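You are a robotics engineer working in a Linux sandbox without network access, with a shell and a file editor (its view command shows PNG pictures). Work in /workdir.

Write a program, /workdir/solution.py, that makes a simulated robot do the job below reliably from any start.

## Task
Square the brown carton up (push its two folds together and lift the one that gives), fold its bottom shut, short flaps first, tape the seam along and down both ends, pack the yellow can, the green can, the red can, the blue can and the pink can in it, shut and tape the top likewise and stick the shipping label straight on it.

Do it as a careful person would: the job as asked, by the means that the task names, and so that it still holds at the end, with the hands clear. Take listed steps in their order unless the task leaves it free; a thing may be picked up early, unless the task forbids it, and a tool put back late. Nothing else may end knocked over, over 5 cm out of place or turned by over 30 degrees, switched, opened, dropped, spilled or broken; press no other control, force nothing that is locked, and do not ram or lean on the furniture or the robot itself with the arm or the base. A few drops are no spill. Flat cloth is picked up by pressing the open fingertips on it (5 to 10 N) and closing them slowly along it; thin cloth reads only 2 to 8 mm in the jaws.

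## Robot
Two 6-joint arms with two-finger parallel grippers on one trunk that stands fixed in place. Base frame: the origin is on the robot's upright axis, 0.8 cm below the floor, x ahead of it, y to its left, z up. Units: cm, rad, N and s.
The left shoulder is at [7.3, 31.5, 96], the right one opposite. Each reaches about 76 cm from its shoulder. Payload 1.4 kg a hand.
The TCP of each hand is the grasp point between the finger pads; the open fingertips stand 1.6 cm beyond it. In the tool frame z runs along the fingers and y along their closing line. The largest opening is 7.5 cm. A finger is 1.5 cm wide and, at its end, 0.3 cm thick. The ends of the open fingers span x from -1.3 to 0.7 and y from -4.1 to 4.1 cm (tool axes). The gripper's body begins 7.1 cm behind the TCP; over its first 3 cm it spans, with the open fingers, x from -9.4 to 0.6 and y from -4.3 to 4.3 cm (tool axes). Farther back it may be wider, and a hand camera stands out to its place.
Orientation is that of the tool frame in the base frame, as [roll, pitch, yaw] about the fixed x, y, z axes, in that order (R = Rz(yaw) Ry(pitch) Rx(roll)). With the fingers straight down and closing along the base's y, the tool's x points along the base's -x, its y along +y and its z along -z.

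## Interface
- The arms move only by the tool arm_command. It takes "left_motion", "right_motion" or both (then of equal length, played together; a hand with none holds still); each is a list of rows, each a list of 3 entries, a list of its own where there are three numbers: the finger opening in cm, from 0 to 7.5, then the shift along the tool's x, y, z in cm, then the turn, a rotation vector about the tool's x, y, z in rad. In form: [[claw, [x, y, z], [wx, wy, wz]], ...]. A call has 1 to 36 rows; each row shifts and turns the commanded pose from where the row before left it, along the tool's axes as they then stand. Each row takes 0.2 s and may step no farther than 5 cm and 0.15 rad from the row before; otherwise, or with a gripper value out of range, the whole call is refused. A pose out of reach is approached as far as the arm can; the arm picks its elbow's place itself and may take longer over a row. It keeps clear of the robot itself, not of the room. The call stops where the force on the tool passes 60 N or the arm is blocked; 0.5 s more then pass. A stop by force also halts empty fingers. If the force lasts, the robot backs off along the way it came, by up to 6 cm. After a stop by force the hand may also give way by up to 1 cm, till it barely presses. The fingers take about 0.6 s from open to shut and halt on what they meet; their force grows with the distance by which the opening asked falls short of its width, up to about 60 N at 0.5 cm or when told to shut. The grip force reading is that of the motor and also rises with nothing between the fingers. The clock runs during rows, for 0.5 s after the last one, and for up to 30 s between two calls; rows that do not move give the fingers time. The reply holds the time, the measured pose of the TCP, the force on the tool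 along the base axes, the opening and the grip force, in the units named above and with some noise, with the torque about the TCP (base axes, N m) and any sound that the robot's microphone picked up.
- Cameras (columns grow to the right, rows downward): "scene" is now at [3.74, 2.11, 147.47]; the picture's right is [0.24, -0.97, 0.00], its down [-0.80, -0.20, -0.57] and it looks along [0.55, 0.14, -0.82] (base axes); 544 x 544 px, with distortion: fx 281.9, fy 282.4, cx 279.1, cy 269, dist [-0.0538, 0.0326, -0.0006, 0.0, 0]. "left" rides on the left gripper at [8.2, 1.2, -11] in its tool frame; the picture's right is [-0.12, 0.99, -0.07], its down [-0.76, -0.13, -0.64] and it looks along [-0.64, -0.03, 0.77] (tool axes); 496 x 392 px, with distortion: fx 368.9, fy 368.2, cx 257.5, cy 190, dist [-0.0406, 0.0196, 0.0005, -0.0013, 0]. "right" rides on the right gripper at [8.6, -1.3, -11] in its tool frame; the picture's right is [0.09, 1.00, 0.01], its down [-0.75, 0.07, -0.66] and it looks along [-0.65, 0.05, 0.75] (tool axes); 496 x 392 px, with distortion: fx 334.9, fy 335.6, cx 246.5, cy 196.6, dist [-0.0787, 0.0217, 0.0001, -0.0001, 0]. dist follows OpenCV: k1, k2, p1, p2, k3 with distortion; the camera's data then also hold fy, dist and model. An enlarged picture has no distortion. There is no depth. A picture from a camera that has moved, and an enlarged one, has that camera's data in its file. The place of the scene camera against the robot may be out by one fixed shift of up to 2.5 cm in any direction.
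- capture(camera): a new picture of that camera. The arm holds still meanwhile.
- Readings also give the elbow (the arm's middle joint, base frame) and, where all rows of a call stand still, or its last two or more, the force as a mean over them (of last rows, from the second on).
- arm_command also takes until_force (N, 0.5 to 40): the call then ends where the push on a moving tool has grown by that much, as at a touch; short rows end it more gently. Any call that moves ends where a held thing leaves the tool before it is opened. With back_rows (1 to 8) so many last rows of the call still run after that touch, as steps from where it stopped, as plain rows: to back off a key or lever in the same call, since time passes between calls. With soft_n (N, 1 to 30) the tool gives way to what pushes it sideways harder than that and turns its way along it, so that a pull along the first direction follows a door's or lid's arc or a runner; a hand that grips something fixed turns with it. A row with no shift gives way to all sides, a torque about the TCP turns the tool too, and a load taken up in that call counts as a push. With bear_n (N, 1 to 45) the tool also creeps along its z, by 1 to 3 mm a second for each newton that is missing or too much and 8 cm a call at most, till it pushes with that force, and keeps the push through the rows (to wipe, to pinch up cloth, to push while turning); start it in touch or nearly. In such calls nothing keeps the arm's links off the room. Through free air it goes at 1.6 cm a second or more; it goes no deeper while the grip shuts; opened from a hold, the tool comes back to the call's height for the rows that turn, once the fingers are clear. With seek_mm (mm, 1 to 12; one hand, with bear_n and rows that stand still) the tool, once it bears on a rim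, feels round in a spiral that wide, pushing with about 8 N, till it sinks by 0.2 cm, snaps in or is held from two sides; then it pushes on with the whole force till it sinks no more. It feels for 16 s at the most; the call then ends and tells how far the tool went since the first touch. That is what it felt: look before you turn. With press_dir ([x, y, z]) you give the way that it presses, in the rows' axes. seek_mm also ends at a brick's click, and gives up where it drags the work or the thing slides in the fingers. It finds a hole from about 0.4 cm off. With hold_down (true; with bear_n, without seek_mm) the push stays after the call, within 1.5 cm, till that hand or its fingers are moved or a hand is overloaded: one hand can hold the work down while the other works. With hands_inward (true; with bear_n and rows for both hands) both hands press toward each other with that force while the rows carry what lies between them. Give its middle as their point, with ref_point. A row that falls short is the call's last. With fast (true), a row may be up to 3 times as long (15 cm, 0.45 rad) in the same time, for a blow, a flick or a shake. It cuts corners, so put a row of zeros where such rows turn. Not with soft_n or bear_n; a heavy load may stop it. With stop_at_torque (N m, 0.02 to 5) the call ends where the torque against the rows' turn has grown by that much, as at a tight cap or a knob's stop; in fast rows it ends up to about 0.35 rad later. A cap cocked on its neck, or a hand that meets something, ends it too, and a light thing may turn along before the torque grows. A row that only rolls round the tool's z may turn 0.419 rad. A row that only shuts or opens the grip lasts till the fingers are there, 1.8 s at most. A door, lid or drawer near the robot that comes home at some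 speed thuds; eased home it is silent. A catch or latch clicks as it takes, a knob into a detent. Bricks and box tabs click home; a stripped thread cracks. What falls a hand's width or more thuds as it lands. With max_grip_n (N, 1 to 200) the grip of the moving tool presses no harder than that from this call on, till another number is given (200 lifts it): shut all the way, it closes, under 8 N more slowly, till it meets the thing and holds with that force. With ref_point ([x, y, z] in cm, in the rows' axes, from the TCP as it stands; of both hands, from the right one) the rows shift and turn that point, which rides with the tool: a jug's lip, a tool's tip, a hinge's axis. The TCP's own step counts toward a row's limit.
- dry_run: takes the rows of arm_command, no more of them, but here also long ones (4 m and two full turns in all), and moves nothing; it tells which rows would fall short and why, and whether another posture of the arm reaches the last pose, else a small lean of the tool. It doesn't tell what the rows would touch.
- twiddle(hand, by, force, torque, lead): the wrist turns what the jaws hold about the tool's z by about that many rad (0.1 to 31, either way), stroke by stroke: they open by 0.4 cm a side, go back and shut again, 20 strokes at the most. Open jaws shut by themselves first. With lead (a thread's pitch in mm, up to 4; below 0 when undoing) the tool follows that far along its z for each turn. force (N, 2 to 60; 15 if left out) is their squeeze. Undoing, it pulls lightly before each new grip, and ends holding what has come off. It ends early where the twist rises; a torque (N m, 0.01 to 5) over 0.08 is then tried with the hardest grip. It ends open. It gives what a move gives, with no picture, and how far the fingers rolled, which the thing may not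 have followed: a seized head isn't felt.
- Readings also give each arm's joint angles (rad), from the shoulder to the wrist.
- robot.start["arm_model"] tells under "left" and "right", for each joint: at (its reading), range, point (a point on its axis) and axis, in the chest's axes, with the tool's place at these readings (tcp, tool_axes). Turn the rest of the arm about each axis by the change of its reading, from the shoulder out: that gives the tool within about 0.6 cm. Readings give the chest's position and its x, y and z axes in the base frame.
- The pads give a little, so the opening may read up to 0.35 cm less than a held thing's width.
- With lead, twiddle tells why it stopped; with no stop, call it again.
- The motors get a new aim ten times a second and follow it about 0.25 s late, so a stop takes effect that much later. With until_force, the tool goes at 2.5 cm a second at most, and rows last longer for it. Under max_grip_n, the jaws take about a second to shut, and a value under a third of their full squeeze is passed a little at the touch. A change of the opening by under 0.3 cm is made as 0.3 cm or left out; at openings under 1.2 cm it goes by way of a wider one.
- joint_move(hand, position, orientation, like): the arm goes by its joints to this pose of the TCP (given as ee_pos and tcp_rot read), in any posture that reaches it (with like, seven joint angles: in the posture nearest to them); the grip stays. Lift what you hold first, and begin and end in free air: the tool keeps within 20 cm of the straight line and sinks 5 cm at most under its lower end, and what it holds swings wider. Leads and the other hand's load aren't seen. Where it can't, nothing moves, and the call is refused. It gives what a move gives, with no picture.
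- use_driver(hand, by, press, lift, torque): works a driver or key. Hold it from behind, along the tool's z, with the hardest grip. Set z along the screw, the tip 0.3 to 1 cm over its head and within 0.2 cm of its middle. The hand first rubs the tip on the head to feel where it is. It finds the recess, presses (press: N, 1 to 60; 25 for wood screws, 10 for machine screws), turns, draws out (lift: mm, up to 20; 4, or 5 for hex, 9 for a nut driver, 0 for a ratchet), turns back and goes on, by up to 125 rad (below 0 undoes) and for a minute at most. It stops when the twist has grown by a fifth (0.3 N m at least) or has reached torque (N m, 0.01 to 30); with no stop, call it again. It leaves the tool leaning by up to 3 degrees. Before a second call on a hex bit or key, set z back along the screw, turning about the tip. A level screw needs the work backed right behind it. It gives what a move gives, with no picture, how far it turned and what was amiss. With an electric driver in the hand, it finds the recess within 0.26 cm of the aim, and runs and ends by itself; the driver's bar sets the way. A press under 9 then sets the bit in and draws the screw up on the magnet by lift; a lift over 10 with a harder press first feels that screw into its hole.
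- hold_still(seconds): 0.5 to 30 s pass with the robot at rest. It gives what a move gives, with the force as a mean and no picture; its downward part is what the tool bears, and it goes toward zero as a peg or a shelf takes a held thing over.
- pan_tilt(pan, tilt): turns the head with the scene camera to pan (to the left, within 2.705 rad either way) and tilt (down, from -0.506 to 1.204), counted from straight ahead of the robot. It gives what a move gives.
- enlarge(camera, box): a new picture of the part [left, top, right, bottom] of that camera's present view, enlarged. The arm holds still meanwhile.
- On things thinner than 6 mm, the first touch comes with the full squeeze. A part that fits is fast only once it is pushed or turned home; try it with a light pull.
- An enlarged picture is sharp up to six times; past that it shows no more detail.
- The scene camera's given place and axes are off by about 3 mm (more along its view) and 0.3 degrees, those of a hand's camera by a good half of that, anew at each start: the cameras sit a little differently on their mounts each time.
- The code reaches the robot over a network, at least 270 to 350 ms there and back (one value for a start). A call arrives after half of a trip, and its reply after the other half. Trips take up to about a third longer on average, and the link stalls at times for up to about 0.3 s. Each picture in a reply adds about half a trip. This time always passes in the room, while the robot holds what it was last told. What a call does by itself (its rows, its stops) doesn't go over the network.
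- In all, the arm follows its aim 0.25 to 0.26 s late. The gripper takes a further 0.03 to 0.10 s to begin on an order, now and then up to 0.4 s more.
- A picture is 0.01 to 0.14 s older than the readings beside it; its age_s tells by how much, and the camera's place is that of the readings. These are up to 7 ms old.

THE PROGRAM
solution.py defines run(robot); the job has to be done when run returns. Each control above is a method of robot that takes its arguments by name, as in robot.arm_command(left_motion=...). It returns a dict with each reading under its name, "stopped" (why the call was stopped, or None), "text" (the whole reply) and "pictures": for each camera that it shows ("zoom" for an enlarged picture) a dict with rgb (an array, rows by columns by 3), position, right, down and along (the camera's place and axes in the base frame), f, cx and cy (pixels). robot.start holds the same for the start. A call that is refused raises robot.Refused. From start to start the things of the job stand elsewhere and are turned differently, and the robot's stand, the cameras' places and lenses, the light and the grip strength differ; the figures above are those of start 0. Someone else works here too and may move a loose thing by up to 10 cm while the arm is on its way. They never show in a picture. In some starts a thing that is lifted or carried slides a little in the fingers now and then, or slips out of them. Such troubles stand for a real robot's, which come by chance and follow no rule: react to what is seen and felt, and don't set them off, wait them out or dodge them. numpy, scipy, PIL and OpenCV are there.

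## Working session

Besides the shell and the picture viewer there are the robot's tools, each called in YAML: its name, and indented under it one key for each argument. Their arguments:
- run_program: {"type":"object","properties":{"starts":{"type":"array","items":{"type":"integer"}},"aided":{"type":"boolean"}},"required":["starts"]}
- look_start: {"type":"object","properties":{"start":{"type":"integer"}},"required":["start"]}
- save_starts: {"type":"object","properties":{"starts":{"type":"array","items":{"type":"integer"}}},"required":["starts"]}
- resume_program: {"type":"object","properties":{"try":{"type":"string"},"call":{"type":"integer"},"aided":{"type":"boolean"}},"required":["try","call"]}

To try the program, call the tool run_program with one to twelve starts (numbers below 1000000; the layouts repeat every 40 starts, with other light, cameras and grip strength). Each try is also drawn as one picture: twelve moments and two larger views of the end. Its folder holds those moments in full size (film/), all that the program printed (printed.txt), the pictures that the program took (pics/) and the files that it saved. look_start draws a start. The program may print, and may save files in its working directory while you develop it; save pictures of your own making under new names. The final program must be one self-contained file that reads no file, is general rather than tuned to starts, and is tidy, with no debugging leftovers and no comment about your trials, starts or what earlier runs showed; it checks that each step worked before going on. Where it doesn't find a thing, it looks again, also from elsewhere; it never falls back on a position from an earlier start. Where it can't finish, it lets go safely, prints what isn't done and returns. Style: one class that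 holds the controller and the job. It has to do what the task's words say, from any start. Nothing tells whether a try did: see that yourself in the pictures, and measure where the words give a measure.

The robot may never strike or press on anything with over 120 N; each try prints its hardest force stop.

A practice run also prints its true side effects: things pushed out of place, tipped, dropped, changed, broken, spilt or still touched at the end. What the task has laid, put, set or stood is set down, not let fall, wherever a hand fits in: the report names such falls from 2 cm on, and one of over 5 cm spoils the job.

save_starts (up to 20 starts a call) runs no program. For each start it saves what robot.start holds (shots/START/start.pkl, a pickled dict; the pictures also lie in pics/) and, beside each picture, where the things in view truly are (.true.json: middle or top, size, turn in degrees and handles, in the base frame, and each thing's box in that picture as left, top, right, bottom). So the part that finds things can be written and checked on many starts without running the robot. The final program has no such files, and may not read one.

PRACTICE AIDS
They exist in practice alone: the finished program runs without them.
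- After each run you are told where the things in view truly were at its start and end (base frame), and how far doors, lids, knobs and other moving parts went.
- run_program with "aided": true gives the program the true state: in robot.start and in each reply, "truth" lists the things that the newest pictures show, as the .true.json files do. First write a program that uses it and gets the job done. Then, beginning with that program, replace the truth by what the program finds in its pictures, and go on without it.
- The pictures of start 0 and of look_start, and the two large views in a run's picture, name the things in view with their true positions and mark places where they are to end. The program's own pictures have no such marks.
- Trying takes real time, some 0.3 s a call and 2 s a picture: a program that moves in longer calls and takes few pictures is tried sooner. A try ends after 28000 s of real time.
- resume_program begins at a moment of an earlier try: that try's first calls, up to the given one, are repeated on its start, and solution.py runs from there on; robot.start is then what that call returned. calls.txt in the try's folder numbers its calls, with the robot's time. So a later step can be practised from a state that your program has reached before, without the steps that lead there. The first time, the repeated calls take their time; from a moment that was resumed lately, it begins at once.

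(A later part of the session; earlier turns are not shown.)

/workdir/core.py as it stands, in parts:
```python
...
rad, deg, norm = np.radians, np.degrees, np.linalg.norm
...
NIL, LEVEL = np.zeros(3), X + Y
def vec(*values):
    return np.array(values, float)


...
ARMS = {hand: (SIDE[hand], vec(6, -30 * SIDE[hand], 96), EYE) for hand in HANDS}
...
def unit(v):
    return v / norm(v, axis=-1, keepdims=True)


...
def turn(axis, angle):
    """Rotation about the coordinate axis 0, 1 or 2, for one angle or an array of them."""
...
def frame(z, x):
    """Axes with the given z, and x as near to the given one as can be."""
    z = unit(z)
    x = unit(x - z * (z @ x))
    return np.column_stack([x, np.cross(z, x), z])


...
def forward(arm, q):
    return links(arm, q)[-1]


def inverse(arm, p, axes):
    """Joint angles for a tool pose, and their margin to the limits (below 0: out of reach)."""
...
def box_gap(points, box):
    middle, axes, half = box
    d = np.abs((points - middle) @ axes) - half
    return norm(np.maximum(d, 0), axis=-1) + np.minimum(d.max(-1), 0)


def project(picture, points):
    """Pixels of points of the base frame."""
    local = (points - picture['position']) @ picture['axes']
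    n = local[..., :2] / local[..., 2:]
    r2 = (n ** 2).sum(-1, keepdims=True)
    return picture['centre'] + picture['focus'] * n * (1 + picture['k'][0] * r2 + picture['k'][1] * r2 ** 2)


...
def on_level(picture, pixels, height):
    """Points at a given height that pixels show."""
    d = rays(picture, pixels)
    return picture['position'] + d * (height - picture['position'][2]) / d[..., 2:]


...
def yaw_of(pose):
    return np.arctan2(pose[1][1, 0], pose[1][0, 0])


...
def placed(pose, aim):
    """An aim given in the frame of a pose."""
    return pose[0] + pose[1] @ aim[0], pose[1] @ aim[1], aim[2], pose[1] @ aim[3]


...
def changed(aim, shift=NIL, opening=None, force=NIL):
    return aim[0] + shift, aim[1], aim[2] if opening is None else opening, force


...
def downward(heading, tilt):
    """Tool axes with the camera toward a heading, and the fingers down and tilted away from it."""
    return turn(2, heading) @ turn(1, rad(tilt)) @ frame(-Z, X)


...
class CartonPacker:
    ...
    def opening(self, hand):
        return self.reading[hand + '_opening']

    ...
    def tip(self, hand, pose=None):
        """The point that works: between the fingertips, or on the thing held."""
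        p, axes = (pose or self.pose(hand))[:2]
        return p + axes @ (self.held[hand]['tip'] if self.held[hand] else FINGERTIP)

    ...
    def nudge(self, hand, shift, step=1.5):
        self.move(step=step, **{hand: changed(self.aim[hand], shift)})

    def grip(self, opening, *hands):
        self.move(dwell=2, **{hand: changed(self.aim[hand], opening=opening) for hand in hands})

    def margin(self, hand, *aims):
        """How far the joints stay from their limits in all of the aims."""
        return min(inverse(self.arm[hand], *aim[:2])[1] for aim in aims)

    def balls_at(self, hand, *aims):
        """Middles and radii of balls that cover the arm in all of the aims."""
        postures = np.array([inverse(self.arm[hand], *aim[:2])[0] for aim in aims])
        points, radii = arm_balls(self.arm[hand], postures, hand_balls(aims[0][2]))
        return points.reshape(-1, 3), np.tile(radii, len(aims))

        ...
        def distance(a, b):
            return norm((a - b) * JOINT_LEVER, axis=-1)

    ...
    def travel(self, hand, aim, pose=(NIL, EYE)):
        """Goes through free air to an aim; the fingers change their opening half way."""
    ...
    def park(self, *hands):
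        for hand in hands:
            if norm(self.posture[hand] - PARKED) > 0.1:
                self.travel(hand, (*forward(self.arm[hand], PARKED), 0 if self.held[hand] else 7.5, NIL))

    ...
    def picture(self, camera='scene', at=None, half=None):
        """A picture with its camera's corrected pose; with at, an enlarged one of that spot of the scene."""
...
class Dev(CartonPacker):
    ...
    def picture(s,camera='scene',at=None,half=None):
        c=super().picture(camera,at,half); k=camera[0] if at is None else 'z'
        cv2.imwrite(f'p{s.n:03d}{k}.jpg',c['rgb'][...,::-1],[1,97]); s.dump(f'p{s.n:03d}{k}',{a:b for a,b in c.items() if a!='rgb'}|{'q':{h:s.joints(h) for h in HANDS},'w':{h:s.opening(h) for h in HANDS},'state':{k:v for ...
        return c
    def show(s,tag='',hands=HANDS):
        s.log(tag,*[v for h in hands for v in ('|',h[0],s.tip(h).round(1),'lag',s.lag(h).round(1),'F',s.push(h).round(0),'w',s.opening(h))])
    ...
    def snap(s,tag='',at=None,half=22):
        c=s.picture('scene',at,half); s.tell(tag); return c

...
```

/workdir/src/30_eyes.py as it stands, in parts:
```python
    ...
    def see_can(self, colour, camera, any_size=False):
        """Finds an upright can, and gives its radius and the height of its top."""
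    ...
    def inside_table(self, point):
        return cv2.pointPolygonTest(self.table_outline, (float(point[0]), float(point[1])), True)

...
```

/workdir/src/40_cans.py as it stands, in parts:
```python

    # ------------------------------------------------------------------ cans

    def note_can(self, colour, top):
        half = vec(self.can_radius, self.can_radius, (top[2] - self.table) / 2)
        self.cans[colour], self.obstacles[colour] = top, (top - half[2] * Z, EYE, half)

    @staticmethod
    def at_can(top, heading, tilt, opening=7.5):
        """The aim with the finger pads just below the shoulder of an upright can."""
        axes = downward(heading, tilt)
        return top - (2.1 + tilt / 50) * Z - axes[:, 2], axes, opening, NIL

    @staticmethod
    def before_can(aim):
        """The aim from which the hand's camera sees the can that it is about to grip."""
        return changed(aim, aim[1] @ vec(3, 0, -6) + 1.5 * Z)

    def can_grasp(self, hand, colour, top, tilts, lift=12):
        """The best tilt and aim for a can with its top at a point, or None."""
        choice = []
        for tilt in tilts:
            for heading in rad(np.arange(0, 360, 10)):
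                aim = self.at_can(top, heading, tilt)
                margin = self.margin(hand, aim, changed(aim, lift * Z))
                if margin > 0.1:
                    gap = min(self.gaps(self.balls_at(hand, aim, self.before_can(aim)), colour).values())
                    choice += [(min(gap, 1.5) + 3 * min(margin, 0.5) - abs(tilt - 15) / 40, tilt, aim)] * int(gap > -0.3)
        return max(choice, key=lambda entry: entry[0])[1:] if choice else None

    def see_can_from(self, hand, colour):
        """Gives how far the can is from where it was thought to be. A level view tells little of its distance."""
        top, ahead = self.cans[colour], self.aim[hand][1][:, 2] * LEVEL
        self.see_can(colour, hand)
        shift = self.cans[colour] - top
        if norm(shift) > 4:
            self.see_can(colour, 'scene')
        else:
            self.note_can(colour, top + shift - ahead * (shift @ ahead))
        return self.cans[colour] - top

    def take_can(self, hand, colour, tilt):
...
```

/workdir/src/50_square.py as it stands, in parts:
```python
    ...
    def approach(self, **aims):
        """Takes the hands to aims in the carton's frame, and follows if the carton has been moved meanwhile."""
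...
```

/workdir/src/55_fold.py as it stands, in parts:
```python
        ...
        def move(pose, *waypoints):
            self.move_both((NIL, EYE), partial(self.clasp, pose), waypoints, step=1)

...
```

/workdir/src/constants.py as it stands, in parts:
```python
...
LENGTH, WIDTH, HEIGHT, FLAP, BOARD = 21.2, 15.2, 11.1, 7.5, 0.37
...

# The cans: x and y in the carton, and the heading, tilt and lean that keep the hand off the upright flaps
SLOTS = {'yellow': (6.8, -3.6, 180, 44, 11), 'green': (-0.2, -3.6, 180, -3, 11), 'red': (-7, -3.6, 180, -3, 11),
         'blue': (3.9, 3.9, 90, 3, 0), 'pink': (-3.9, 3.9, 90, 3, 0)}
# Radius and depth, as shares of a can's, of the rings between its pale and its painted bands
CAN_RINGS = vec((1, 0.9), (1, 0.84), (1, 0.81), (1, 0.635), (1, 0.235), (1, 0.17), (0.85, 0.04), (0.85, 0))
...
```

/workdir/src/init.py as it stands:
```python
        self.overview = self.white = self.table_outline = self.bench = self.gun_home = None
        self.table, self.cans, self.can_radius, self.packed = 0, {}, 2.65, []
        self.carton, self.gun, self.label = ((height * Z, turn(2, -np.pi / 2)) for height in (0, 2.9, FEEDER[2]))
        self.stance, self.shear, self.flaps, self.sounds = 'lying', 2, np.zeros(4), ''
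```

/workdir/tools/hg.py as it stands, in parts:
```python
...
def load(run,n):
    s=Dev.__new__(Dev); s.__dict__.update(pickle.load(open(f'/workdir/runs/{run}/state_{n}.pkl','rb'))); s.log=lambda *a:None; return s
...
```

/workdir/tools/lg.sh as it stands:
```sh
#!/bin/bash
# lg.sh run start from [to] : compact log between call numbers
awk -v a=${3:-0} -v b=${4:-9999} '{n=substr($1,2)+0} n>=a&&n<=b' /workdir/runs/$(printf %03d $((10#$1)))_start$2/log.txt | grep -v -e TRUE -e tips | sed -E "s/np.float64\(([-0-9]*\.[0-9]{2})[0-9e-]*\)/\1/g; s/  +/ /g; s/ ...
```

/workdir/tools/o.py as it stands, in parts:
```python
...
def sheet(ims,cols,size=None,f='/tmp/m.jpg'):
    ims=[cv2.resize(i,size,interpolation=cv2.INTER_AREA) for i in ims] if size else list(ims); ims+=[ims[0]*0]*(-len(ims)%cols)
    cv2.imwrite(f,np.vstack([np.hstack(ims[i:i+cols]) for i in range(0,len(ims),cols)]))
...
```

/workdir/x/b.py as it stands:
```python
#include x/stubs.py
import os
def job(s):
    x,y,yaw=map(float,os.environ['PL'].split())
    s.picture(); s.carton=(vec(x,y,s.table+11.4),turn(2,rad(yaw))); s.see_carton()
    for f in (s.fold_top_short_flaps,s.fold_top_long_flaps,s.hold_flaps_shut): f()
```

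```bash
cd /workdir; cat src/dev.py; grep -n "TROUBLE\|CHECKPOINT\|FAILED" runs/101_start198/log.txt | tail -12 | cut -c1-200; grep -n "TROUBLE\|CHECKPOINT\|FAILED" runs/101_start225/log.txt | tail -12| cut -c1-200; cat tools/o.py | head -80; cat tools/hg.py
```

```text
import pickle, base64, json, traceback, time
np.set_printoptions(precision=2,suppress=True,linewidth=170)
class Dev(CartonPacker):
    def __init__(s,robot,state=None):
        s.n=0; super().__init__(robot); s.__dict__.update(state or {})
        if state and 'overview' in state: s.overview['rgb']=cv2.imdecode(s.overview['rgb'],1)
    def log(s,*a):
        with open('log.txt','a') as f: print(f'[{s.n}]',*[round(float(v),2) if isinstance(v,float) else v for v in a],file=f)
    def dump(s,name,v): pickle.dump(v,open(name+'.pkl','wb'))
    def save(s,tag=''):
        s.dump(f'state_{s.n}',{k:v for k,v in s.__dict__.items() if k not in('robot','reading','misses','last_match')}|({'overview':s.overview|{'rgb':cv2.imencode('.jpg',s.overview['rgb'],[1,97])[1]}} if hasattr(s,'overview') else {})|{'reading':{k:v for k,v in s.reading.items() if k!='pictures'}}); s.log('CHECKPOINT',tag,'t',s.reading['t'])
    def call(s,name,**kw):
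        s.n+=1; r=super().call(name,**kw)
        if getattr(s,'leant',0)>8: s.log('LEANT',s.leant)
        s.leant=0
        if r.get('stopped'): s.log('STOP',r['stopped'])
        for l in r['text'].split('\n'):
            if l and not l.startswith(('t:','left_','right_','chest','head','left joints','right joints','stopped','taken','stops so far')) and 'times; it has' not in l and set(l[7:].split(', '))!={'rip'}: s.log('TEXT',l)
        if r.get('truth') and r.get('pictures'): json.dump(r['truth'],open(f'truth_{s.n:03d}.json','w'))
        return r
    def play(s,paths):
        n=getattr(s,'trace',0); L=len(next(iter(paths.values())))
        if not n or not any(a[3].any() for p in paths.values() for a in p): return super().play(paths)
        text=''
        for i in range(0,L,n):
            text+=super().play({h:p[i:i+n] for h,p in paths.items()}); s.show('tr',list(paths)); s.snap('tr',s.carton[0],20)
        return text
    def lead(s,h,aim):
        m=inverse(s.arm[h],*s.within_reach(h,aim)[:2])
        if m[1]<0 and getattr(s,'warned',0)!=s.n: s.warned=s.n; s.log('UNREACHABLE',h,aim[0],*m)
        return super().lead(h,aim)
    def picture(s,camera='scene',at=None,half=None):
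        c=super().picture(camera,at,half); k=camera[0] if at is None else 'z'
        cv2.imwrite(f'p{s.n:03d}{k}.jpg',c['rgb'][...,::-1],[1,97]); s.dump(f'p{s.n:03d}{k}',{a:b for a,b in c.items() if a!='rgb'}|{'q':{h:s.joints(h) for h in HANDS},'w':{h:s.opening(h) for h in HANDS},'state':{k:v for k,v in s.__dict__.items() if k not in('robot','reading','overview','misses','last_match')}})
        return c
    def show(s,tag='',hands=HANDS):
        s.log(tag,*[v for h in hands for v in ('|',h[0],s.tip(h).round(1),'lag',s.lag(h).round(1),'F',s.push(h).round(0),'w',s.opening(h))])
    def seen(s,name,x,share):
        T=s.truth(); t=T.get({'carton':'brown carton','tape gun':'red tape gun','label on its feeder':'shipping label','label':'shipping label'}.get(name,name)); e=''
        if t and name!='carton': e='off %s'%np.r_[x[:2]-t['centre'][:2],x[2]-(t['foot_top_z'][1] if 'can' in name else t['centre'][2]),x[4]-t['size'][0]/2 if 'can' in name else (deg(x[3])-t['yaw']+45)%90-45].round(1)
        elif t: e='T '+' '.join(''.join(w[:1] for w in k.split()[2:4])+'%.0f'%v['now'] for k,v in sorted(T.items()) if abs(v.get('now',0))>0.9 and k[-9:] not in ('back wall','ight wall') and (s.stance!='upright' or 'bottom' not in k))+(' tilt %d'%t['tilt'] if t['tilt']%90 else '')
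        s.log('see',name,np.r_[x[:3].round(1),round(deg(x[3])),x[4:].round(0 if name=='carton' else 2)],round(share,2),e)
    def truth(s): return {t['name']:t for t in s.reading.get('truth',[])}
    def tell(s,tag=''):
        T=s.truth(); b=T.get('brown carton'); i=T.get('brown carton inside')
        if T: s.log(tag,'TRUE',' '.join(''.join(w[:2] for w in k.split()[2:4])+'=%.0f'%t['now'] for k,t in sorted(T.items()) if abs(t.get('now',0))>0.9 and k[-9:] not in ('back wall','ight wall')),b and (b['centre'],b['yaw'],b['tilt']),i and i['top'])
    def snap(s,tag='',at=None,half=22):
        c=s.picture('scene',at,half); s.tell(tag); return c

def guarded(job):
    def run(robot):
        s=Dev(robot,STATE)
        try: job(s)
        except Exception: s.log('FAILED',' | '.join(l.strip() for l in traceback.format_exc().split('\n')[3:] if l.strip(' ~^') and 'File' not in l)[-700:])
        s.save('end')
    return run
136:[296] CHECKPOINT turn_carton_over  t 590.8
143:[307] CHECKPOINT turn_carton  t 624.5
146:[316] CHECKPOINT pack_can yellow t 645.2
150:[321] TROUBLE the yellow can slipped out of the hand
160:[336] CHECKPOINT pack_can yellow t 671.1
191:[363] TROUBLE the yellow can could not be gripped
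200:[376] CHECKPOINT pack_can yellow t 724.2
233:[404] TROUBLE the yellow can could not be gripped
240:[415] CHECKPOINT pack_can yellow t 776.0
271:[442] TROUBLE the yellow can could not be gripped
272:[442] FAILED | the yellow can could not be gripped
273:[449] CHECKPOINT end t 825.5
170:[353] CHECKPOINT pack_can red t 725.4
179:[376] CHECKPOINT pack_can blue t 776.4
188:[398] CHECKPOINT pack_can pink t 820.4
194:[411] TROUBLE the pink can slipped out of the hand
205:[425] CHECKPOINT pack_can pink t 865.6
214:[449] TROUBLE the pink can could not be gripped
223:[462] CHECKPOINT pack_can pink t 926.3
232:[486] TROUBLE the pink can could not be gripped
241:[499] CHECKPOINT pack_can pink t 986.5
250:[523] TROUBLE the pink can could not be gripped
251:[523] FAILED | the pink can could not be gripped
252:[531] CHECKPOINT end t 1046.6
import sys,glob,os; sys.path.insert(0,'/workdir'); os.environ['OMP_NUM_THREADS']='1'
from core import *
def rundir(r=None): return sorted(glob.glob('/workdir/runs/*'),key=os.path.getmtime)[-1] if r is None else glob.glob('/workdir/runs/'+str(r).zfill(3)+('' if 'start' in str(r) else '_*'))[0]
def loadf(f):
    c=pickle.load(open(f[:-4]+'.pkl','rb')); c['rgb']=cv2.imread(f)[...,::-1].copy(); t=os.path.dirname(f)+'/truth_'+os.path.basename(f)[1:-5]+'.json'
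    c['truth']={a['name']:a for a in json.load(open(t))} if os.path.exists(t) else {}; return c
def loadp(run,n): return loadf(glob.glob(rundir(run)+'/p%03d?.jpg'%n)[0])
def shot_truth(k):
    return {t['name']:t for f in glob.glob(f'/workdir/shots/{k}/pics/*.true.json') for t in json.load(open(f))['things']}
def draw(im,c,P,col=(0,255,255),r=1):
    for u in project(c,np.array(P)).reshape(-1,2): cv2.circle(im,(int(u[0]*8),int(u[1]*8)),r*8,col,-1,cv2.LINE_AA,3)
def sheet(ims,cols,size=None,f='/tmp/m.jpg'):
    ims=[cv2.resize(i,size,interpolation=cv2.INTER_AREA) for i in ims] if size else list(ims); ims+=[ims[0]*0]*(-len(ims)%cols)
    cv2.imwrite(f,np.vstack([np.hstack(ims[i:i+cols]) for i in range(0,len(ims),cols)]))
def offline(c,f=None):
    "a Dev with the state of a saved picture"
    s=Dev.__new__(Dev); s.__dict__.update(c['state']); s.joints=lambda h:c['q'][h]; s.opening=lambda h:c['w'][h]; s.overview=c; s.log=lambda *a:None
    c.setdefault('camera','scene' if c['rgb'].shape[0]==c['rgb'].shape[1] else min(HANDS,key=lambda h:norm(s.pose(h)[0]-c['position'])))
    return s
def overlay(s,text=''):
    c,canvas,clear,_=s.last_match; im=np.clip(c['rgb'][...,::-1]*1.3,0,255).astype(np.uint8); k=cv2.resize(canvas,im.shape[1::-1],interpolation=0)
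    im[cv2.resize(clear,im.shape[1::-1],interpolation=0)==0,0]=120
    im[:-1,:-1][(k[1:,:-1]!=k[:-1,:-1])|(k[:-1,1:]!=k[:-1,:-1])]=(0,255,0); cv2.putText(im,text,(5,30),0,1,(0,255,255),2); return im
def lognums(d,key): return [int(l[1:l.index(']')]) for l in open(d+'/log.txt') if key in l]
def cshape(s):
    def shape(x,eye):
        p,axes=pose_of(x)
        if s.stance!='lying': return carton_shape((p, axes), p[2] - s.table, x[4], x[5:], eye, 'red' not in s.obstacles)
        rim = turn(1, -rad(x[4])) @ X * WIDTH / 2 + vec(0, -HEIGHT / 2, BOARD / 2)
        return carton_shape((p + axes @ rim, axes @ turn(0, np.pi / 2)), HEIGHT + FLAP, x[4], x[5:], eye)
    return shape
import sys; sys.path.insert(0,"/workdir/tools"); from selfit import *
XF=np.load('/workdir/tools/selfit.npy')
def load(run,n):
    s=Dev.__new__(Dev); s.__dict__.update(pickle.load(open(f'/workdir/runs/{run}/state_{n}.pkl','rb'))); s.log=lambda *a:None; return s
def both(s,pose,l,r):
    "gap of commanded poses: ball model, pair, fitted model; margins"
    A=[placed(pose,a) for a in (l,r)]; C=[(*s.lead(h,a),a[2]) for h,a in zip(HANDS,A)]
    g=G(*C); i,j=np.unravel_index(g.argmin(),g.shape)
    return round(g.min(),1),N[i]+'-'+N[j],round(gaps(XF,pack([C]))[0][1:,1:].min(),1),*[round(s.margin(h,a),2) for h,a in zip(HANDS,A)]
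```

```bash
cd /workdir; grep -l "can slipped" runs/*/log.txt | while read f; do echo $f $(grep "can slipped" $f | head -2 | cut -c1-80); done; ls runs/101_start198 | head
```

```text
runs/087_start90/log.txt [118] TROUBLE the green can slipped out of the hand
runs/095_start124/log.txt [330] TROUBLE the blue can slipped out of the hand
runs/095_start147/log.txt [390] TROUBLE the pink can slipped out of the hand
runs/101_start193/log.txt [293] TROUBLE the yellow can slipped out of the hand
runs/101_start198/log.txt [321] TROUBLE the yellow can slipped out of the hand
runs/101_start225/log.txt [411] TROUBLE the pink can slipped out of the hand
calls.txt
film
film.png
log.txt
p004s.jpg
p004s.pkl
p005z.jpg
p005z.pkl
p007l.jpg
p007l.pkl
```

```bash
cd /workdir; W=150 tools/lg.sh 101 198 316 337; W=150 tools/lg.sh 101 225 398 426; ls runs/101_start198 | grep "^p3[2-3]" | grep jpg; ls runs/101_start225 | grep "^p4[0-2]" | grep jpg; python3 - <<'E'
import json,glob
for r,c,ns in (('101_start198','yellow',range(321,337)),('101_start225','pink',range(411,426)),('095_start124','blue',range(330,350)),('095_start147','pink',range(390,410)),('087_start90','green',range(118,135)),('101_start193','yellow',range(293,310))):
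    for n in ns:
        for f in glob.glob(f'/workdir/runs/{r}/truth_{n}.json'):
            t=[a for a in json.load(open(f)) if a['name']==c+' can']
            if t: print(r,n,{k:v for k,v in t[0].items() if k not in('name','box')}); break
        else: continue
        break
E
```

```text
[316] see carton [38.1 8.8 86.2 -17 91 0 0 0 0] 0.96 T ft1
[316] CP pack_can yellow t 645.2
[318] see yellow can [59.2 36.1 83 0 2.53] 0.87 off [0.7 0.1 0.1 -0]
[320] gripped | l [59 36.2 79.2] lag [-0.3 0.1 -0.3] F [-1 -0 2] w 4.96
[321] STOP stopped in row 6 (left hand): the held thing left the tool; the commanded pose is now the measured one
[321] TROUBLE the yellow can slipped out of the hand
[330] SEARCH carton
[332] see carton [38 8.9 86.2 -18 90 0 0 0 0] 0.97 T 
[332] spill 0.0
[333] see carton [53.8 10 86.2 28 91 80 66 26 50] 0.67 T 
[333] spill 0.16
[334] see carton [66.3 6 86.2 -2 91 50 -10 100 100] 0.37 T 
[334] spill 0.17
[335] see carton [38 8.9 86.2 -18 90 0 0 0 0] 0.97 T 
[336] see yellow can [66.2 36.4 83 0 2.53] 0.48 off [1.6 0.3 2.3 -0]
[336] CP pack_can yellow t 671.1
[398] CP pack_can pink t 820.4
[400] see pink can [61.3 39.1 82.4 0 2.75] 0.83 off [-0.3 0.1 0.3 -0]
[402] gripped | l [61.2 39.1 78.6] lag [-0.3 -0 -0.6] F [-2 -0 4] w 5.52
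[408] see pink can [49.4 35.8 82.4 0 2.75] 0.86 off [-0.5 0.1 0.3 -0]
[410] gripped | l [49.3 35.7 79.2] lag [-0.1 -0.1 -0.5] F [-0 0 3] w 5.5
[411] STOP stopped in row 5 (left hand): the held thing left the tool; the commanded pose is now the measured one
[411] TROUBLE the pink can slipped out of the hand
[417] LEANT 10.7
[419] SEARCH carton
[421] see carton [40 9.1 85 -18 92 -3 1 -1 1] 0.97 T 
[421] spill 0.01
[422] see carton [61.6 1.5 85 -8 91 -210 47 -2 14] 0.8 T 
[422] spill 0.19
[423] see carton [61.7 5.7 85 -3 91 -210 47 0 14] 0.88 T 
[423] spill 0.19
[424] see carton [40.1 9.1 85 -18 92 -3 1 -1 1] 0.97 T 
[425] see pink can [58.3 41.6 82.4 0 2.75] 0.55 off [1.2 1 2.5 -0]
[425] CP pack_can pink t 865.6
p331s.jpg
p332z.jpg
p333z.jpg
p334z.jpg
p335z.jpg
p336z.jpg
p338l.jpg
p400l.jpg
p408l.jpg
p420s.jpg
p421z.jpg
p422z.jpg
p423z.jpg
p424z.jpg
p425z.jpg
p427l.jpg
101_start198 331 {'centre': [64.6, 36.1, 77.2], 'size': [5.1, 5.1, 8.3], 'yaw': -88.0, 'tilt': 90, 'foot_top_z': [73.7, 80.7]}
101_start225 420 {'centre': [57.1, 40.6, 76.1], 'size': [5.6, 5.6, 8.8], 'yaw': 123.0, 'tilt': 90, 'foot_top_z': [72.3, 79.9]}
095_start124 339 {'centre': [43.8, 36.7, 77.4], 'size': [5.4, 5.4, 8.5], 'yaw': 102.0, 'tilt': 0, 'foot_top_z': [73.2, 81.7]}
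095_start147 399 {'centre': [48.9, 24.6, 78.8], 'size': [5.7, 5.7, 9.4], 'yaw': -117.0, 'tilt': 0, 'foot_top_z': [74.0, 83.5]}
087_start90 124 {'centre': [40.4, 14.7, 78.1], 'size': [5.6, 5.6, 8.3], 'yaw': 176.0, 'tilt': 87, 'foot_top_z': [74.1, 82.0]}
101_start193 302 {'centre': [26.0, 45.0, 77.7], 'size': [5.7, 5.7, 8.4], 'yaw': -17.0, 'tilt': 0, 'foot_top_z': [73.5, 82.0]}
```

```bash
cd /workdir; rm -f /tmp/m.jpg; python3 - <<'E'
import sys; sys.path.insert(0,"/workdir/tools"); from o import *
ims=[cv2.imread(f'/workdir/runs/{r}/{f}.jpg') for r,f in (('101_start198','p331s'),('101_start198','p336z'),('101_start198','p338l'),('101_start225','p420s'),('101_start225','p425z'),('101_start225','p427l'))]
sheet(ims,3,(500,480))
E
```

```text
(no output)
```

View /tmp/m.jpg

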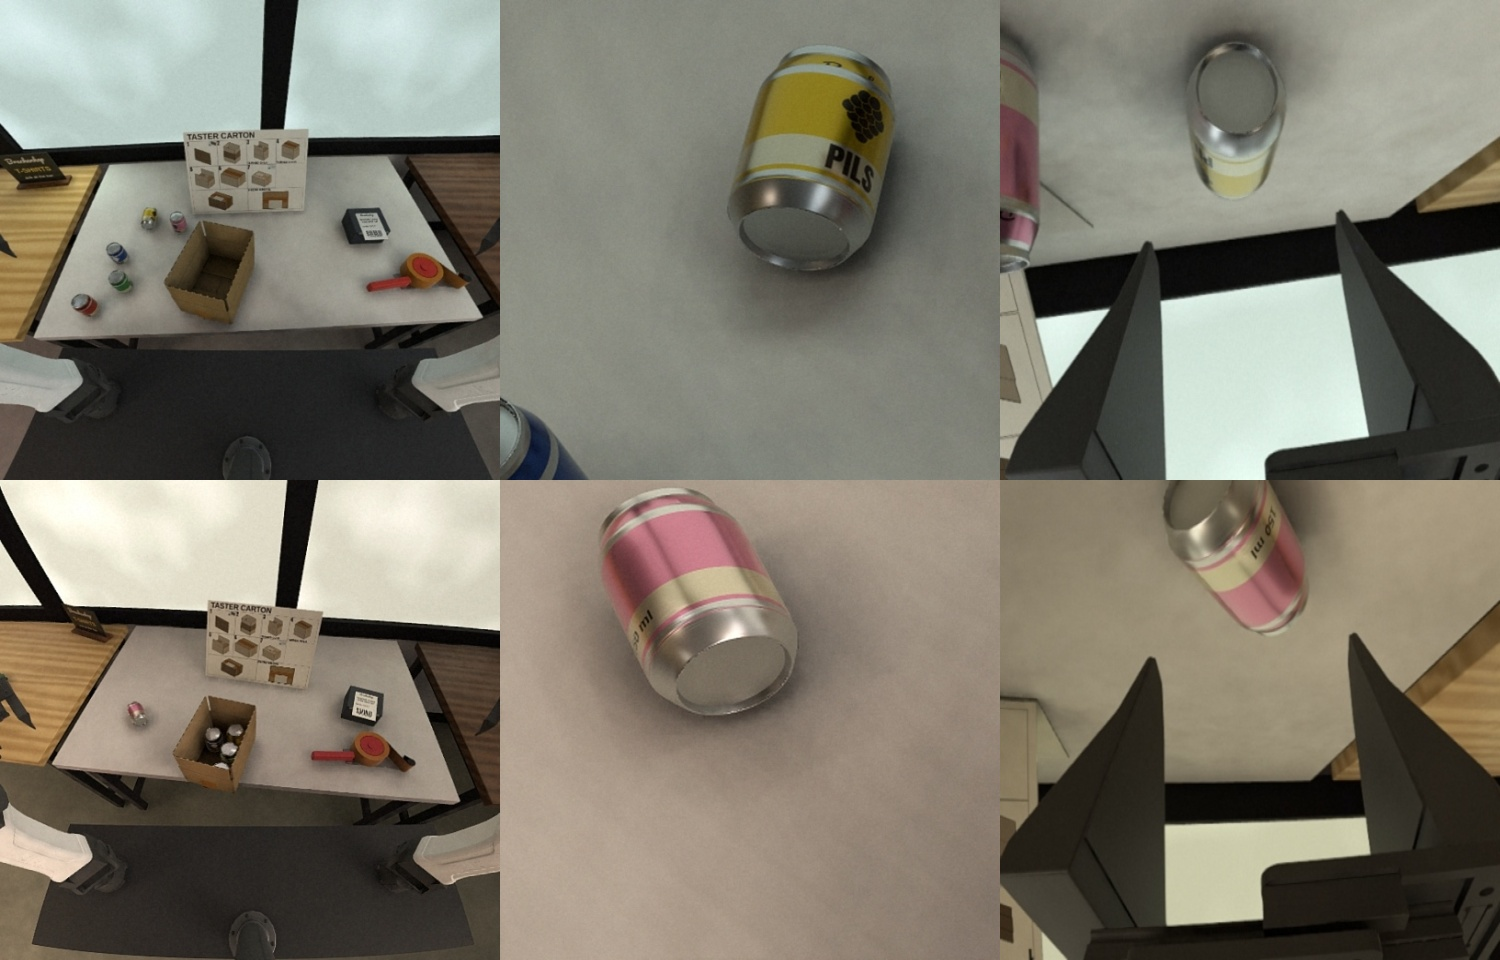

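```bash
cd /workdir; cp -r src src_bak_101; grep -n "\.cans\|note_can\|can_radius\|locate(" src/*.py x/fakestubs.py | grep -v "^src/40_cans" | cut -c1-170; cat x/fakestubs.py; cat x/full.py; cat tools/ed.py; cat tools/b.py
```

```text
src/30_eyes.py:97:    def locate(self, name, look, shape, guess, steps, camera, turns=(0,)):
src/30_eyes.py:152:        numbers = self.locate('carton', 'card', shape, guess, steps, camera,
src/30_eyes.py:167:        top, steps = self.cans.get(colour, (self.table + 9) * Z), np.diag([2, 2, 0, 0, 0.7 * any_size])
src/30_eyes.py:169:        numbers = self.locate(f'{colour} can', colour, shape, np.r_[top, 0, self.can_radius], steps, camera)
src/30_eyes.py:170:        self.note_can(colour, numbers[:3])
src/30_eyes.py:174:        self.gun = p, axes = pose_of(self.locate(
src/30_eyes.py:180:        self.label = pose_of(self.locate(
src/30_eyes.py:208:        self.cans = {colour: top + rise for colour, top in self.cans.items()}
src/30_eyes.py:226:        self.can_radius, height = np.median([self.see_can(colour, 'scene', True) for colour in SLOTS], axis=0) + 0.1
src/30_eyes.py:227:        for colour, top in self.cans.items():
src/30_eyes.py:228:            self.note_can(colour, on_level(self.overview, project(self.overview, top), height))
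src/50_square.py:39:            for colour in sorted(SLOTS, key=lambda name: -self.cans[name][1]):
src/50_square.py:40:                if self.gaps(zone)[colour] < 1 or self.cans[colour][1] < 20 and self.cans[colour][0] < 60:
src/55_fold.py:221:        down = np.clip(90 + 8 * (self.carton[0][2] - 0.5 - self.cans['pink'][2]), 95, 104)
src/init.py:2:        self.table, self.cans, self.can_radius, self.packed = 0, {}, 2.65, []
x/fakestubs.py:2:def _locate(s,name,look,shape,guess,steps,camera,turns=0):

def _locate(s,name,look,shape,guess,steps,camera,turns=0):
    x=guess.copy(); s.picture()
    if camera is None:
        T=s.truth()
        if name=='carton':
            t=T['brown carton inside']; A=turn(2,rad(t['yaw'])); x[:4]=*(vec(*t['top'])+A@vec(0,4.93,-8.3)),rad(t['yaw'])
        elif name.endswith('can'): t=T[name]; x[:]=*t['centre'][:2],t['foot_top_z'][1]-.1,0,t['size'][0]/2-.1
        else: t=T['red tape gun' if 'gun' in name else 'shipping label']; x[:4]=*t['centre'],rad(t['yaw']+90*('label' in name))
    return x
Dev.locate=_locate
Dev.inside_table=lambda s,p:min(p[0]-26-(6.5 if __import__('os').environ.get('BX') else 0),62-p[1])
Dev.find_table_outline=lambda s:None
import glob,sys
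for _d in sorted(glob.glob('/workdir/runs/*start*'))[::-1]:
    _f=sorted(glob.glob(_d+'/state_[12]??.pkl'))
    if len(sys.argv)>2 and int(_d.split('start')[1])%40==int(sys.argv[2]) and int(_d.split('/')[-1][:3])>86 and _f:
        _S=pickle.load(open(_f[0],'rb')); del Dev.inside_table
        Dev.find_table_outline=lambda s:(setattr(s,'table_outline',_S['table_outline']),s.obstacles.update(leaflet=_S['obstacles']['leaflet']))
        break
Dev.label_lies_at=lambda s,p,w:not s.held['right']
Dev.expect=lambda *a,**k:None
WHOLE_STRIP=''
Dev.match=lambda s,p,shape,g,*a:(g[0],1)
def job(s):
    if 'FAKE' in globals(): s.calibrate=lambda:(s.park(*HANDS),setattr(s,'overview',s.picture()))
    s.work()
if 'FAKE' in globals(): exec(open('/workdir/x/fakestubs.py').read())
def sub(f,*pairs):
    f='/workdir/'+(f if '/' in f else 'src/'+f); t=open(f).read()
    for a,b in zip(pairs[::2],pairs[1::2]):
        assert a in t,(f,a); t=t.replace(a,b)
    open(f,'w').write(t)
def method(f,name,new):
    import re
    f='/workdir/src/'+f.split('/')[-1]; t=open(f).read(); m=re.search(r'(    @staticmethod\n)?    def '+name+r'\(.*?(?=\n    (def |@|# ---)|\Z)',t,re.S)
    open(f,'w').write(t[:m.start()]+new.strip('\n')+('\n' if new else '')+t[m.end()+(not new):])
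#!/usr/bin/env python3
# b.py x/file.py [run call] -> dev build ; b.py final -> clean build.  Always writes core.py (dev classes) for offline use
import sys,base64,glob,re,os
os.chdir('/workdir'); rd=lambda f:open(f).read() if os.path.exists(f) else ''
code=''.join(rd(f) for f in sorted(glob.glob('src/[0-9]*.py')))
for k in ('CONSTANTS','HELPERS','SHAPES','INIT'): code=code.replace('#'+k+'\n',rd(f'src/{k.lower()}.py'))
open('core.py','w').write(code+rd('src/dev.py'))
if len(sys.argv)<2: sys.exit()
if sys.argv[1]=='final': code=re.sub(r'^.*#DEV\n','',code,flags=re.M)
else:
    st='STATE=None\n'
    if len(sys.argv)>2:
        d=glob.glob('runs/'+sys.argv[2]+('' if 'start' in sys.argv[2] else '*'))[0]
        import zlib
        st='import zlib\nSTATE=pickle.loads(zlib.decompress(base64.b64decode(%r)))\n'%base64.b64encode(zlib.compress(open(f'{d}/state_{sys.argv[3]}.pkl','rb').read())).decode()
    src=re.sub(r'^#include (\S+)$',lambda m:rd(m.group(1)),rd(sys.argv[1]),flags=re.M)
    code+=rd('src/dev.py')+st+src+'\nrun=guarded(job)\n'
compile(code,'s','exec'); open('solution.py','w').write(code)
```

```bash
cd /workdir; python3 - <<'E'
import sys; sys.path.insert(0,'tools'); from ed import *
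open('src/40_cans.py','w').write('''
    # ------------------------------------------------------------------ cans

    def can_at(self, spot, axis):
        """The pose of a can that stands or lies on the table with its middle over a spot."""
        level = self.table + np.interp(axis[2], (0, 1), (self.can_radius, self.can_height / 2))
        return vec(*spot[:2], level) + axis * self.can_height / 2, frame(axis, Z + X / 100)

    def note_can(self, colour, pose):
        half = vec(self.can_radius, self.can_radius, self.can_height / 2)
        self.cans[colour], self.obstacles[colour] = pose, (pose[0] - pose[1] @ (half * Z), pose[1], half)

    @staticmethod
    def at_can(heading, tilt, opening=7.5):
        """The aim (can frame) with the finger pads just below the shoulder."""
        axes = downward(rad(heading), tilt)
        return -(2.1 + abs(tilt) / 50) * Z - axes[:, 2], axes, opening, NIL

    @staticmethod
    def before_can(aim):
        """The aim from which the hand's camera sees the can that it is about to grip."""
        return changed(aim, aim[1] @ vec(3, 0, -6) + 1.5 * Z)

    def can_grasp(self, hand, colour, pose, tilts, lift=3):
        """The best tilt and aim for a can in a pose, or None."""
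        choice = []
        for tilt, heading in product(tilts, range(0, 360, 10)):
            aim = placed(pose, self.at_can(heading, tilt))
            if abs(aim[1][2, 1]) < 0.1 and (margin := self.margin(hand, aim, changed(aim, lift * Z))) > 0.1:
                gap = min(self.gaps(self.balls_at(hand, aim, self.before_can(aim)), colour).values())
                if gap > -0.3:
                    choice.append((min(gap, 1.5) + 3 * min(margin, 0.5) - abs(tilt - 15) / 40, tilt, aim))
        return max(choice, key=lambda entry: entry[0])[1:] if choice else None

    def see_can_from(self, hand, colour):
        """Gives how far the can is from where it was thought to be. A level view tells little of its distance."""
        (top, axes), ahead = self.cans[colour], self.aim[hand][1][:, 2] * LEVEL
        self.see_can(colour, hand)
        shift = self.cans[colour][0] - top
        if norm(shift) > 4:
            self.see_can(colour, 'scene')
        else:
            self.note_can(colour, (top + shift - ahead * (shift @ ahead), axes))
        return self.cans[colour][0] - top

    def take_can(self, hand, colour, tilt):
        """Grips a can and gives the aim in which it was gripped."""
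        for _ in range(4):
            pose = self.cans[colour]
            grasp = self.can_grasp(hand, colour, pose, [tilt], 12) or self.can_grasp(hand, colour, pose, [tilt], 0)
            if grasp is None:
                raise RuntimeError(f'the {colour} can is out of reach')
            self.travel(hand, self.before_can(grasp[1]))
            shift = self.see_can_from(hand, colour)
            if norm(shift) < 1.5 and norm(self.tip(hand) - grasp[1][0]) < 10:
                aim = changed(grasp[1], shift)
                self.move(**{hand: [changed(aim, 4.5 * Z), aim]})
                self.grip(0, hand)
                self.show('gripped', [hand])  #DEV
                if abs(self.opening(hand) - 2 * self.can_radius) < 0.8:
                    top, middle = ((point - aim[0]) @ aim[1] for point in (pose[0] + shift, self.obstacles[colour][0]))
                    axis = np.linspace(top, 2 * middle - top, 5)
                    self.held[hand] = {'name': f'{colour} can', 'from': aim, 'middle': middle, 'tip': axis[4],
                                       'balls': np.c_[axis[1:4], [self.can_radius + 0.4] * 3], 'weight': 2}
                    del self.obstacles[colour]
                    return aim
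                self.grip(7.5, hand)
                self.nudge(hand, 7 * Z)
        raise RuntimeError(f'the {colour} can could not be gripped')

    def set_can_down(self, hand, colour, aim, opening):
        self.move(step=0.8, **{hand: [changed(aim, 1.2 * Z, 0), changed(aim, -0.1 * Z, 0, -2 * Z)]})
        middle = aim[0] + aim[1] @ self.held[hand]['middle']
        self.note_can(colour, self.can_at(middle, unit(middle - self.tip(hand, aim))))
        self.held[hand] = None
        self.move(dwell=3, **{hand: changed(aim, opening=opening)})

    def free_spots(self, colour, zone, reach):
        """Free spots for a can outside a zone of balls, the handiest first, and whether the way to each is free."""
        here = self.obstacles[colour][0] * LEVEL
        spots = np.array([(x, y, 0) for x in range(22, 68, 2) for y in range(-16, 70, 2)
                          if (y > 20 or x > 60) and self.inside_table((x, y)) > 6])
        boxes = [box for name, box in self.obstacles.items() if name not in (colour, 'table')]
        ways = np.linspace(here, spots, 25) + (self.table + 2.5) * Z
        room = np.min([box_gap(ways, box) for box in boxes], axis=0) - self.can_radius
        free, allowed = room.min(0) > np.minimum(room[0], 1) - 0.1, (room[-1] > 2) & (norm(spots - here, axis=1) > 3)
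        for height in (1, 5, 9) if zone else ():
            gaps = norm(spots[:, None] + (self.table + height) * Z - zone[0], axis=-1) - zone[1]
            allowed &= gaps.min(1) > self.can_radius + 2.5
        cost = (norm(spots - here, axis=1) + 25 * ~free + 10 * np.maximum(4.5 - room[-1], 0)
                + 2 * np.maximum(norm(spots - ARMS['left'][1] * LEVEL, axis=1) - reach, 0))
        return [(spots[i], free[i]) for i in np.argsort(cost) if allowed[i]]

    def shift_can(self, colour, zone=None):
        """Stands a can on a free spot outside a zone of balls, if possible where it can be gripped for packing.

        Else it is brought nearer to the left arm; a lying one is turned so that it can be stood up next.
        """
        def tilts_at(hand, pose, tilts):
            return [tilt for tilt in tilts if self.can_grasp(hand, colour, pose, [tilt])]

        lying = turn(2, rad(vec(180, 150, 210, 120, 240, 90, 270))) @ X
        for hand, reach, axes, next_tilts in (('left', 44, [Z], SLOTS[colour][3:4]), ('left', 60, [Z], (15, 45, 55)),
                                              ('right', 62, [Z], (45, 55)), ('left', 34, lying, (55, -55)),
                                              ('left', 34, -lying, (90, -90))):
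            tilts = tilts_at(hand, self.cans[colour], CAN_TILTS)
            for (spot, way_free), axis in product(self.free_spots(colour, zone, reach) if tilts else (), axes):
                goal = self.can_at(spot, axis)
                grasp = self.can_grasp(hand, colour, self.cans[colour], tilts_at(hand, goal, tilts))
                if grasp and tilts_at('left', goal, next_tilts):
                    return self.carry_can(hand, colour, grasp[0], goal, way_free)
        raise RuntimeError(f'there is no free spot for the {colour} can')

    def carry_can(self, hand, colour, tilt, goal, way_free):
        """Takes a can to a pose; one that stays upright goes just above the table where the way is free."""
        top, axes = self.cans[colour]
        start, end = self.take_can(hand, colour, tilt), self.can_grasp(hand, colour, goal, [tilt])[1]
        postures = np.linspace(*(inverse(self.arm[hand], *aim[:2])[0] for aim in (start, end)), 9)
        way = [(p + 1.8 * Z, downward(yaw_of(forward(self.arm[hand], q)), tilt), 0, NIL)
               for p, q in zip(np.linspace(start[0], end[0], 9), postures)]
        if way_free and min(axes[2, 2], goal[1][2, 2]) > 0.5 and norm(self.cans[colour][0] - top) < 1 \\
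                and self.margin(hand, *way) > 0.05 and min(self.gaps(self.balls_at(hand, start, *way)).values()) > -0.3:
            self.move(step=2.5, **{hand: way})
        else:
            self.nudge(hand, 11 * Z)
            self.travel(hand, changed(end, 11 * Z, 0))
        self.set_can_down(hand, colour, end, 7.5)
        self.nudge(hand, 7 * Z)
        if hand == 'right':
            self.park(hand)

    def pack_can(self, colour):
        def over_slot(rise, opening=0):
            """High up, the arm does not reach with its fingers straight down, so that the can goes in aslant."""
            high, leant = np.interp(rise, (10, 20), (0, 1)), turn(0, -rad(lean))
            top = vec(x, y, 2 * BOARD - HEIGHT + self.can_radius * np.sin(rad(lean))) + leant @ Z * self.can_height
            slant = turn(1, -high * rad(max(20 - tilt, 0))) @ leant
            return placed((top * vec(1 - high / 2, 1 - high, 1) + rise * Z, slant), self.at_can(heading, tilt, opening))

        x, y, heading, tilt, lean = SLOTS[colour]
        for _ in range(4):
            if self.cans[colour][1][2, 2] < 0.5 or not self.can_grasp('left', colour, self.cans[colour], [tilt], 12):
                self.shift_can(colour)
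        self.take_can('left', colour, tilt)
        loose = self.opening('left') + 0.9
        self.nudge('left', 11 * Z, 2.5)
        self.approach(left=lambda: over_slot(20.5))
        self.picture('left')  #DEV
        self.move(self.carton, left=[over_slot(rise) for rise in (20, 10)], step=2)
        self.move(self.carton, left=over_slot(2), step=1)
        self.snap('in', self.carton[0]); self.show('in', ['left'])  #DEV
        self.set_can_down('left', colour, placed(self.carton, over_slot(0)), loose)
        del self.obstacles[colour]
        self.show('set', ['left'])  #DEV
        self.move(self.carton, left=[over_slot(rise, loose) for rise in (1, 2, 3, 10, 15)], step=2)
        self.packed.append(colour)
''')
sub('constants.py',"# The cans: x and y","# The cans. A can's frame lies in its top, with z along its axis.\n# Their places in the carton: x and y","x and y in the carton, and the heading, tilt and lean that keep the hand off the upright flaps","x and y, and the heading, tilt and lean that keep the hand off the flaps",
"# Radius and depth","CAN_TILTS = (0, 15, 30, 45, 55, 63, 90, 110, 125, 135, -45, -55, -63, -90)  # of the fingers against a can's axis\n# Radius and depth")
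sub('init.py',"self.can_radius, self.packed = 0, {}, 2.65, []","self.can_radius, self.can_height, self.packed = 0, {}, 2.65, 9, []")
sub('50_square.py',"-self.cans[name][1]):","-self.cans[name][0][1]):\n                x, y, _ = self.cans[colour][0]","self.cans[colour][1] < 20 and self.cans[colour][0] < 60","y < 20 and x < 60")
sub('55_fold.py',"self.cans['pink'][2])","self.table - self.can_height - 2 * BOARD)")
sub('30_eyes.py',"{colour: top + rise for colour, top in self.cans.items()}","{colour: (top + rise, axes) for colour, (top, axes) in self.cans.items()}",
"""        self.can_radius, height = np.median([self.see_can(colour, 'scene', True) for colour in SLOTS], axis=0) + 0.1
        for colour, top in self.cans.items():
            self.note_can(colour, on_level(self.overview, project(self.overview, top), height))
""","""        sizes = [self.see_can(colour, 'scene', any_size=True) for colour in SLOTS]
        self.can_radius, self.can_height = np.median(sizes, axis=0) + 0.1
        for colour, (top, axes) in self.cans.items():
            top = on_level(self.overview, project(self.overview, top), self.table + self.can_height)
            self.note_can(colour, (top, axes))
""")
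E
sed -n 215,226p src/55_fold.py | cut -c1-170
```

```text
            return on_flap(X, -0.3 * Y, angle, radius, force, 4, np.clip(angle / 5, 0, 12) - radius)

        def bridge(angle):
            return on_flap(X, -0.55 * Y, angle, 6.9, 0, 7.5, 0, 2.5 * Y)

        self.flaps[:2] = self.flaps[:2].clip(0, 50)
        down = np.clip(90 + 8 * (self.carton[0][2] - 0.5 - self.table - self.can_height - 2 * BOARD), 95, 104)
        self.approach(left=lambda: far(-12, 9.5), right=lambda: near(-12, 9.5))
        self.move(self.carton, left=[far(-24, 3.2), far(min(self.flaps[1], 30), 3)], right=[near(-14), near(self.flaps[0])])
        self.crease('right', 0, near, down, 0.18)
        self.move(self.carton, left=[far(-24, 3.2), far(-16, 5.5)], right=pressing(near(down, 5), 17))
        self.flaps[0] = down
```

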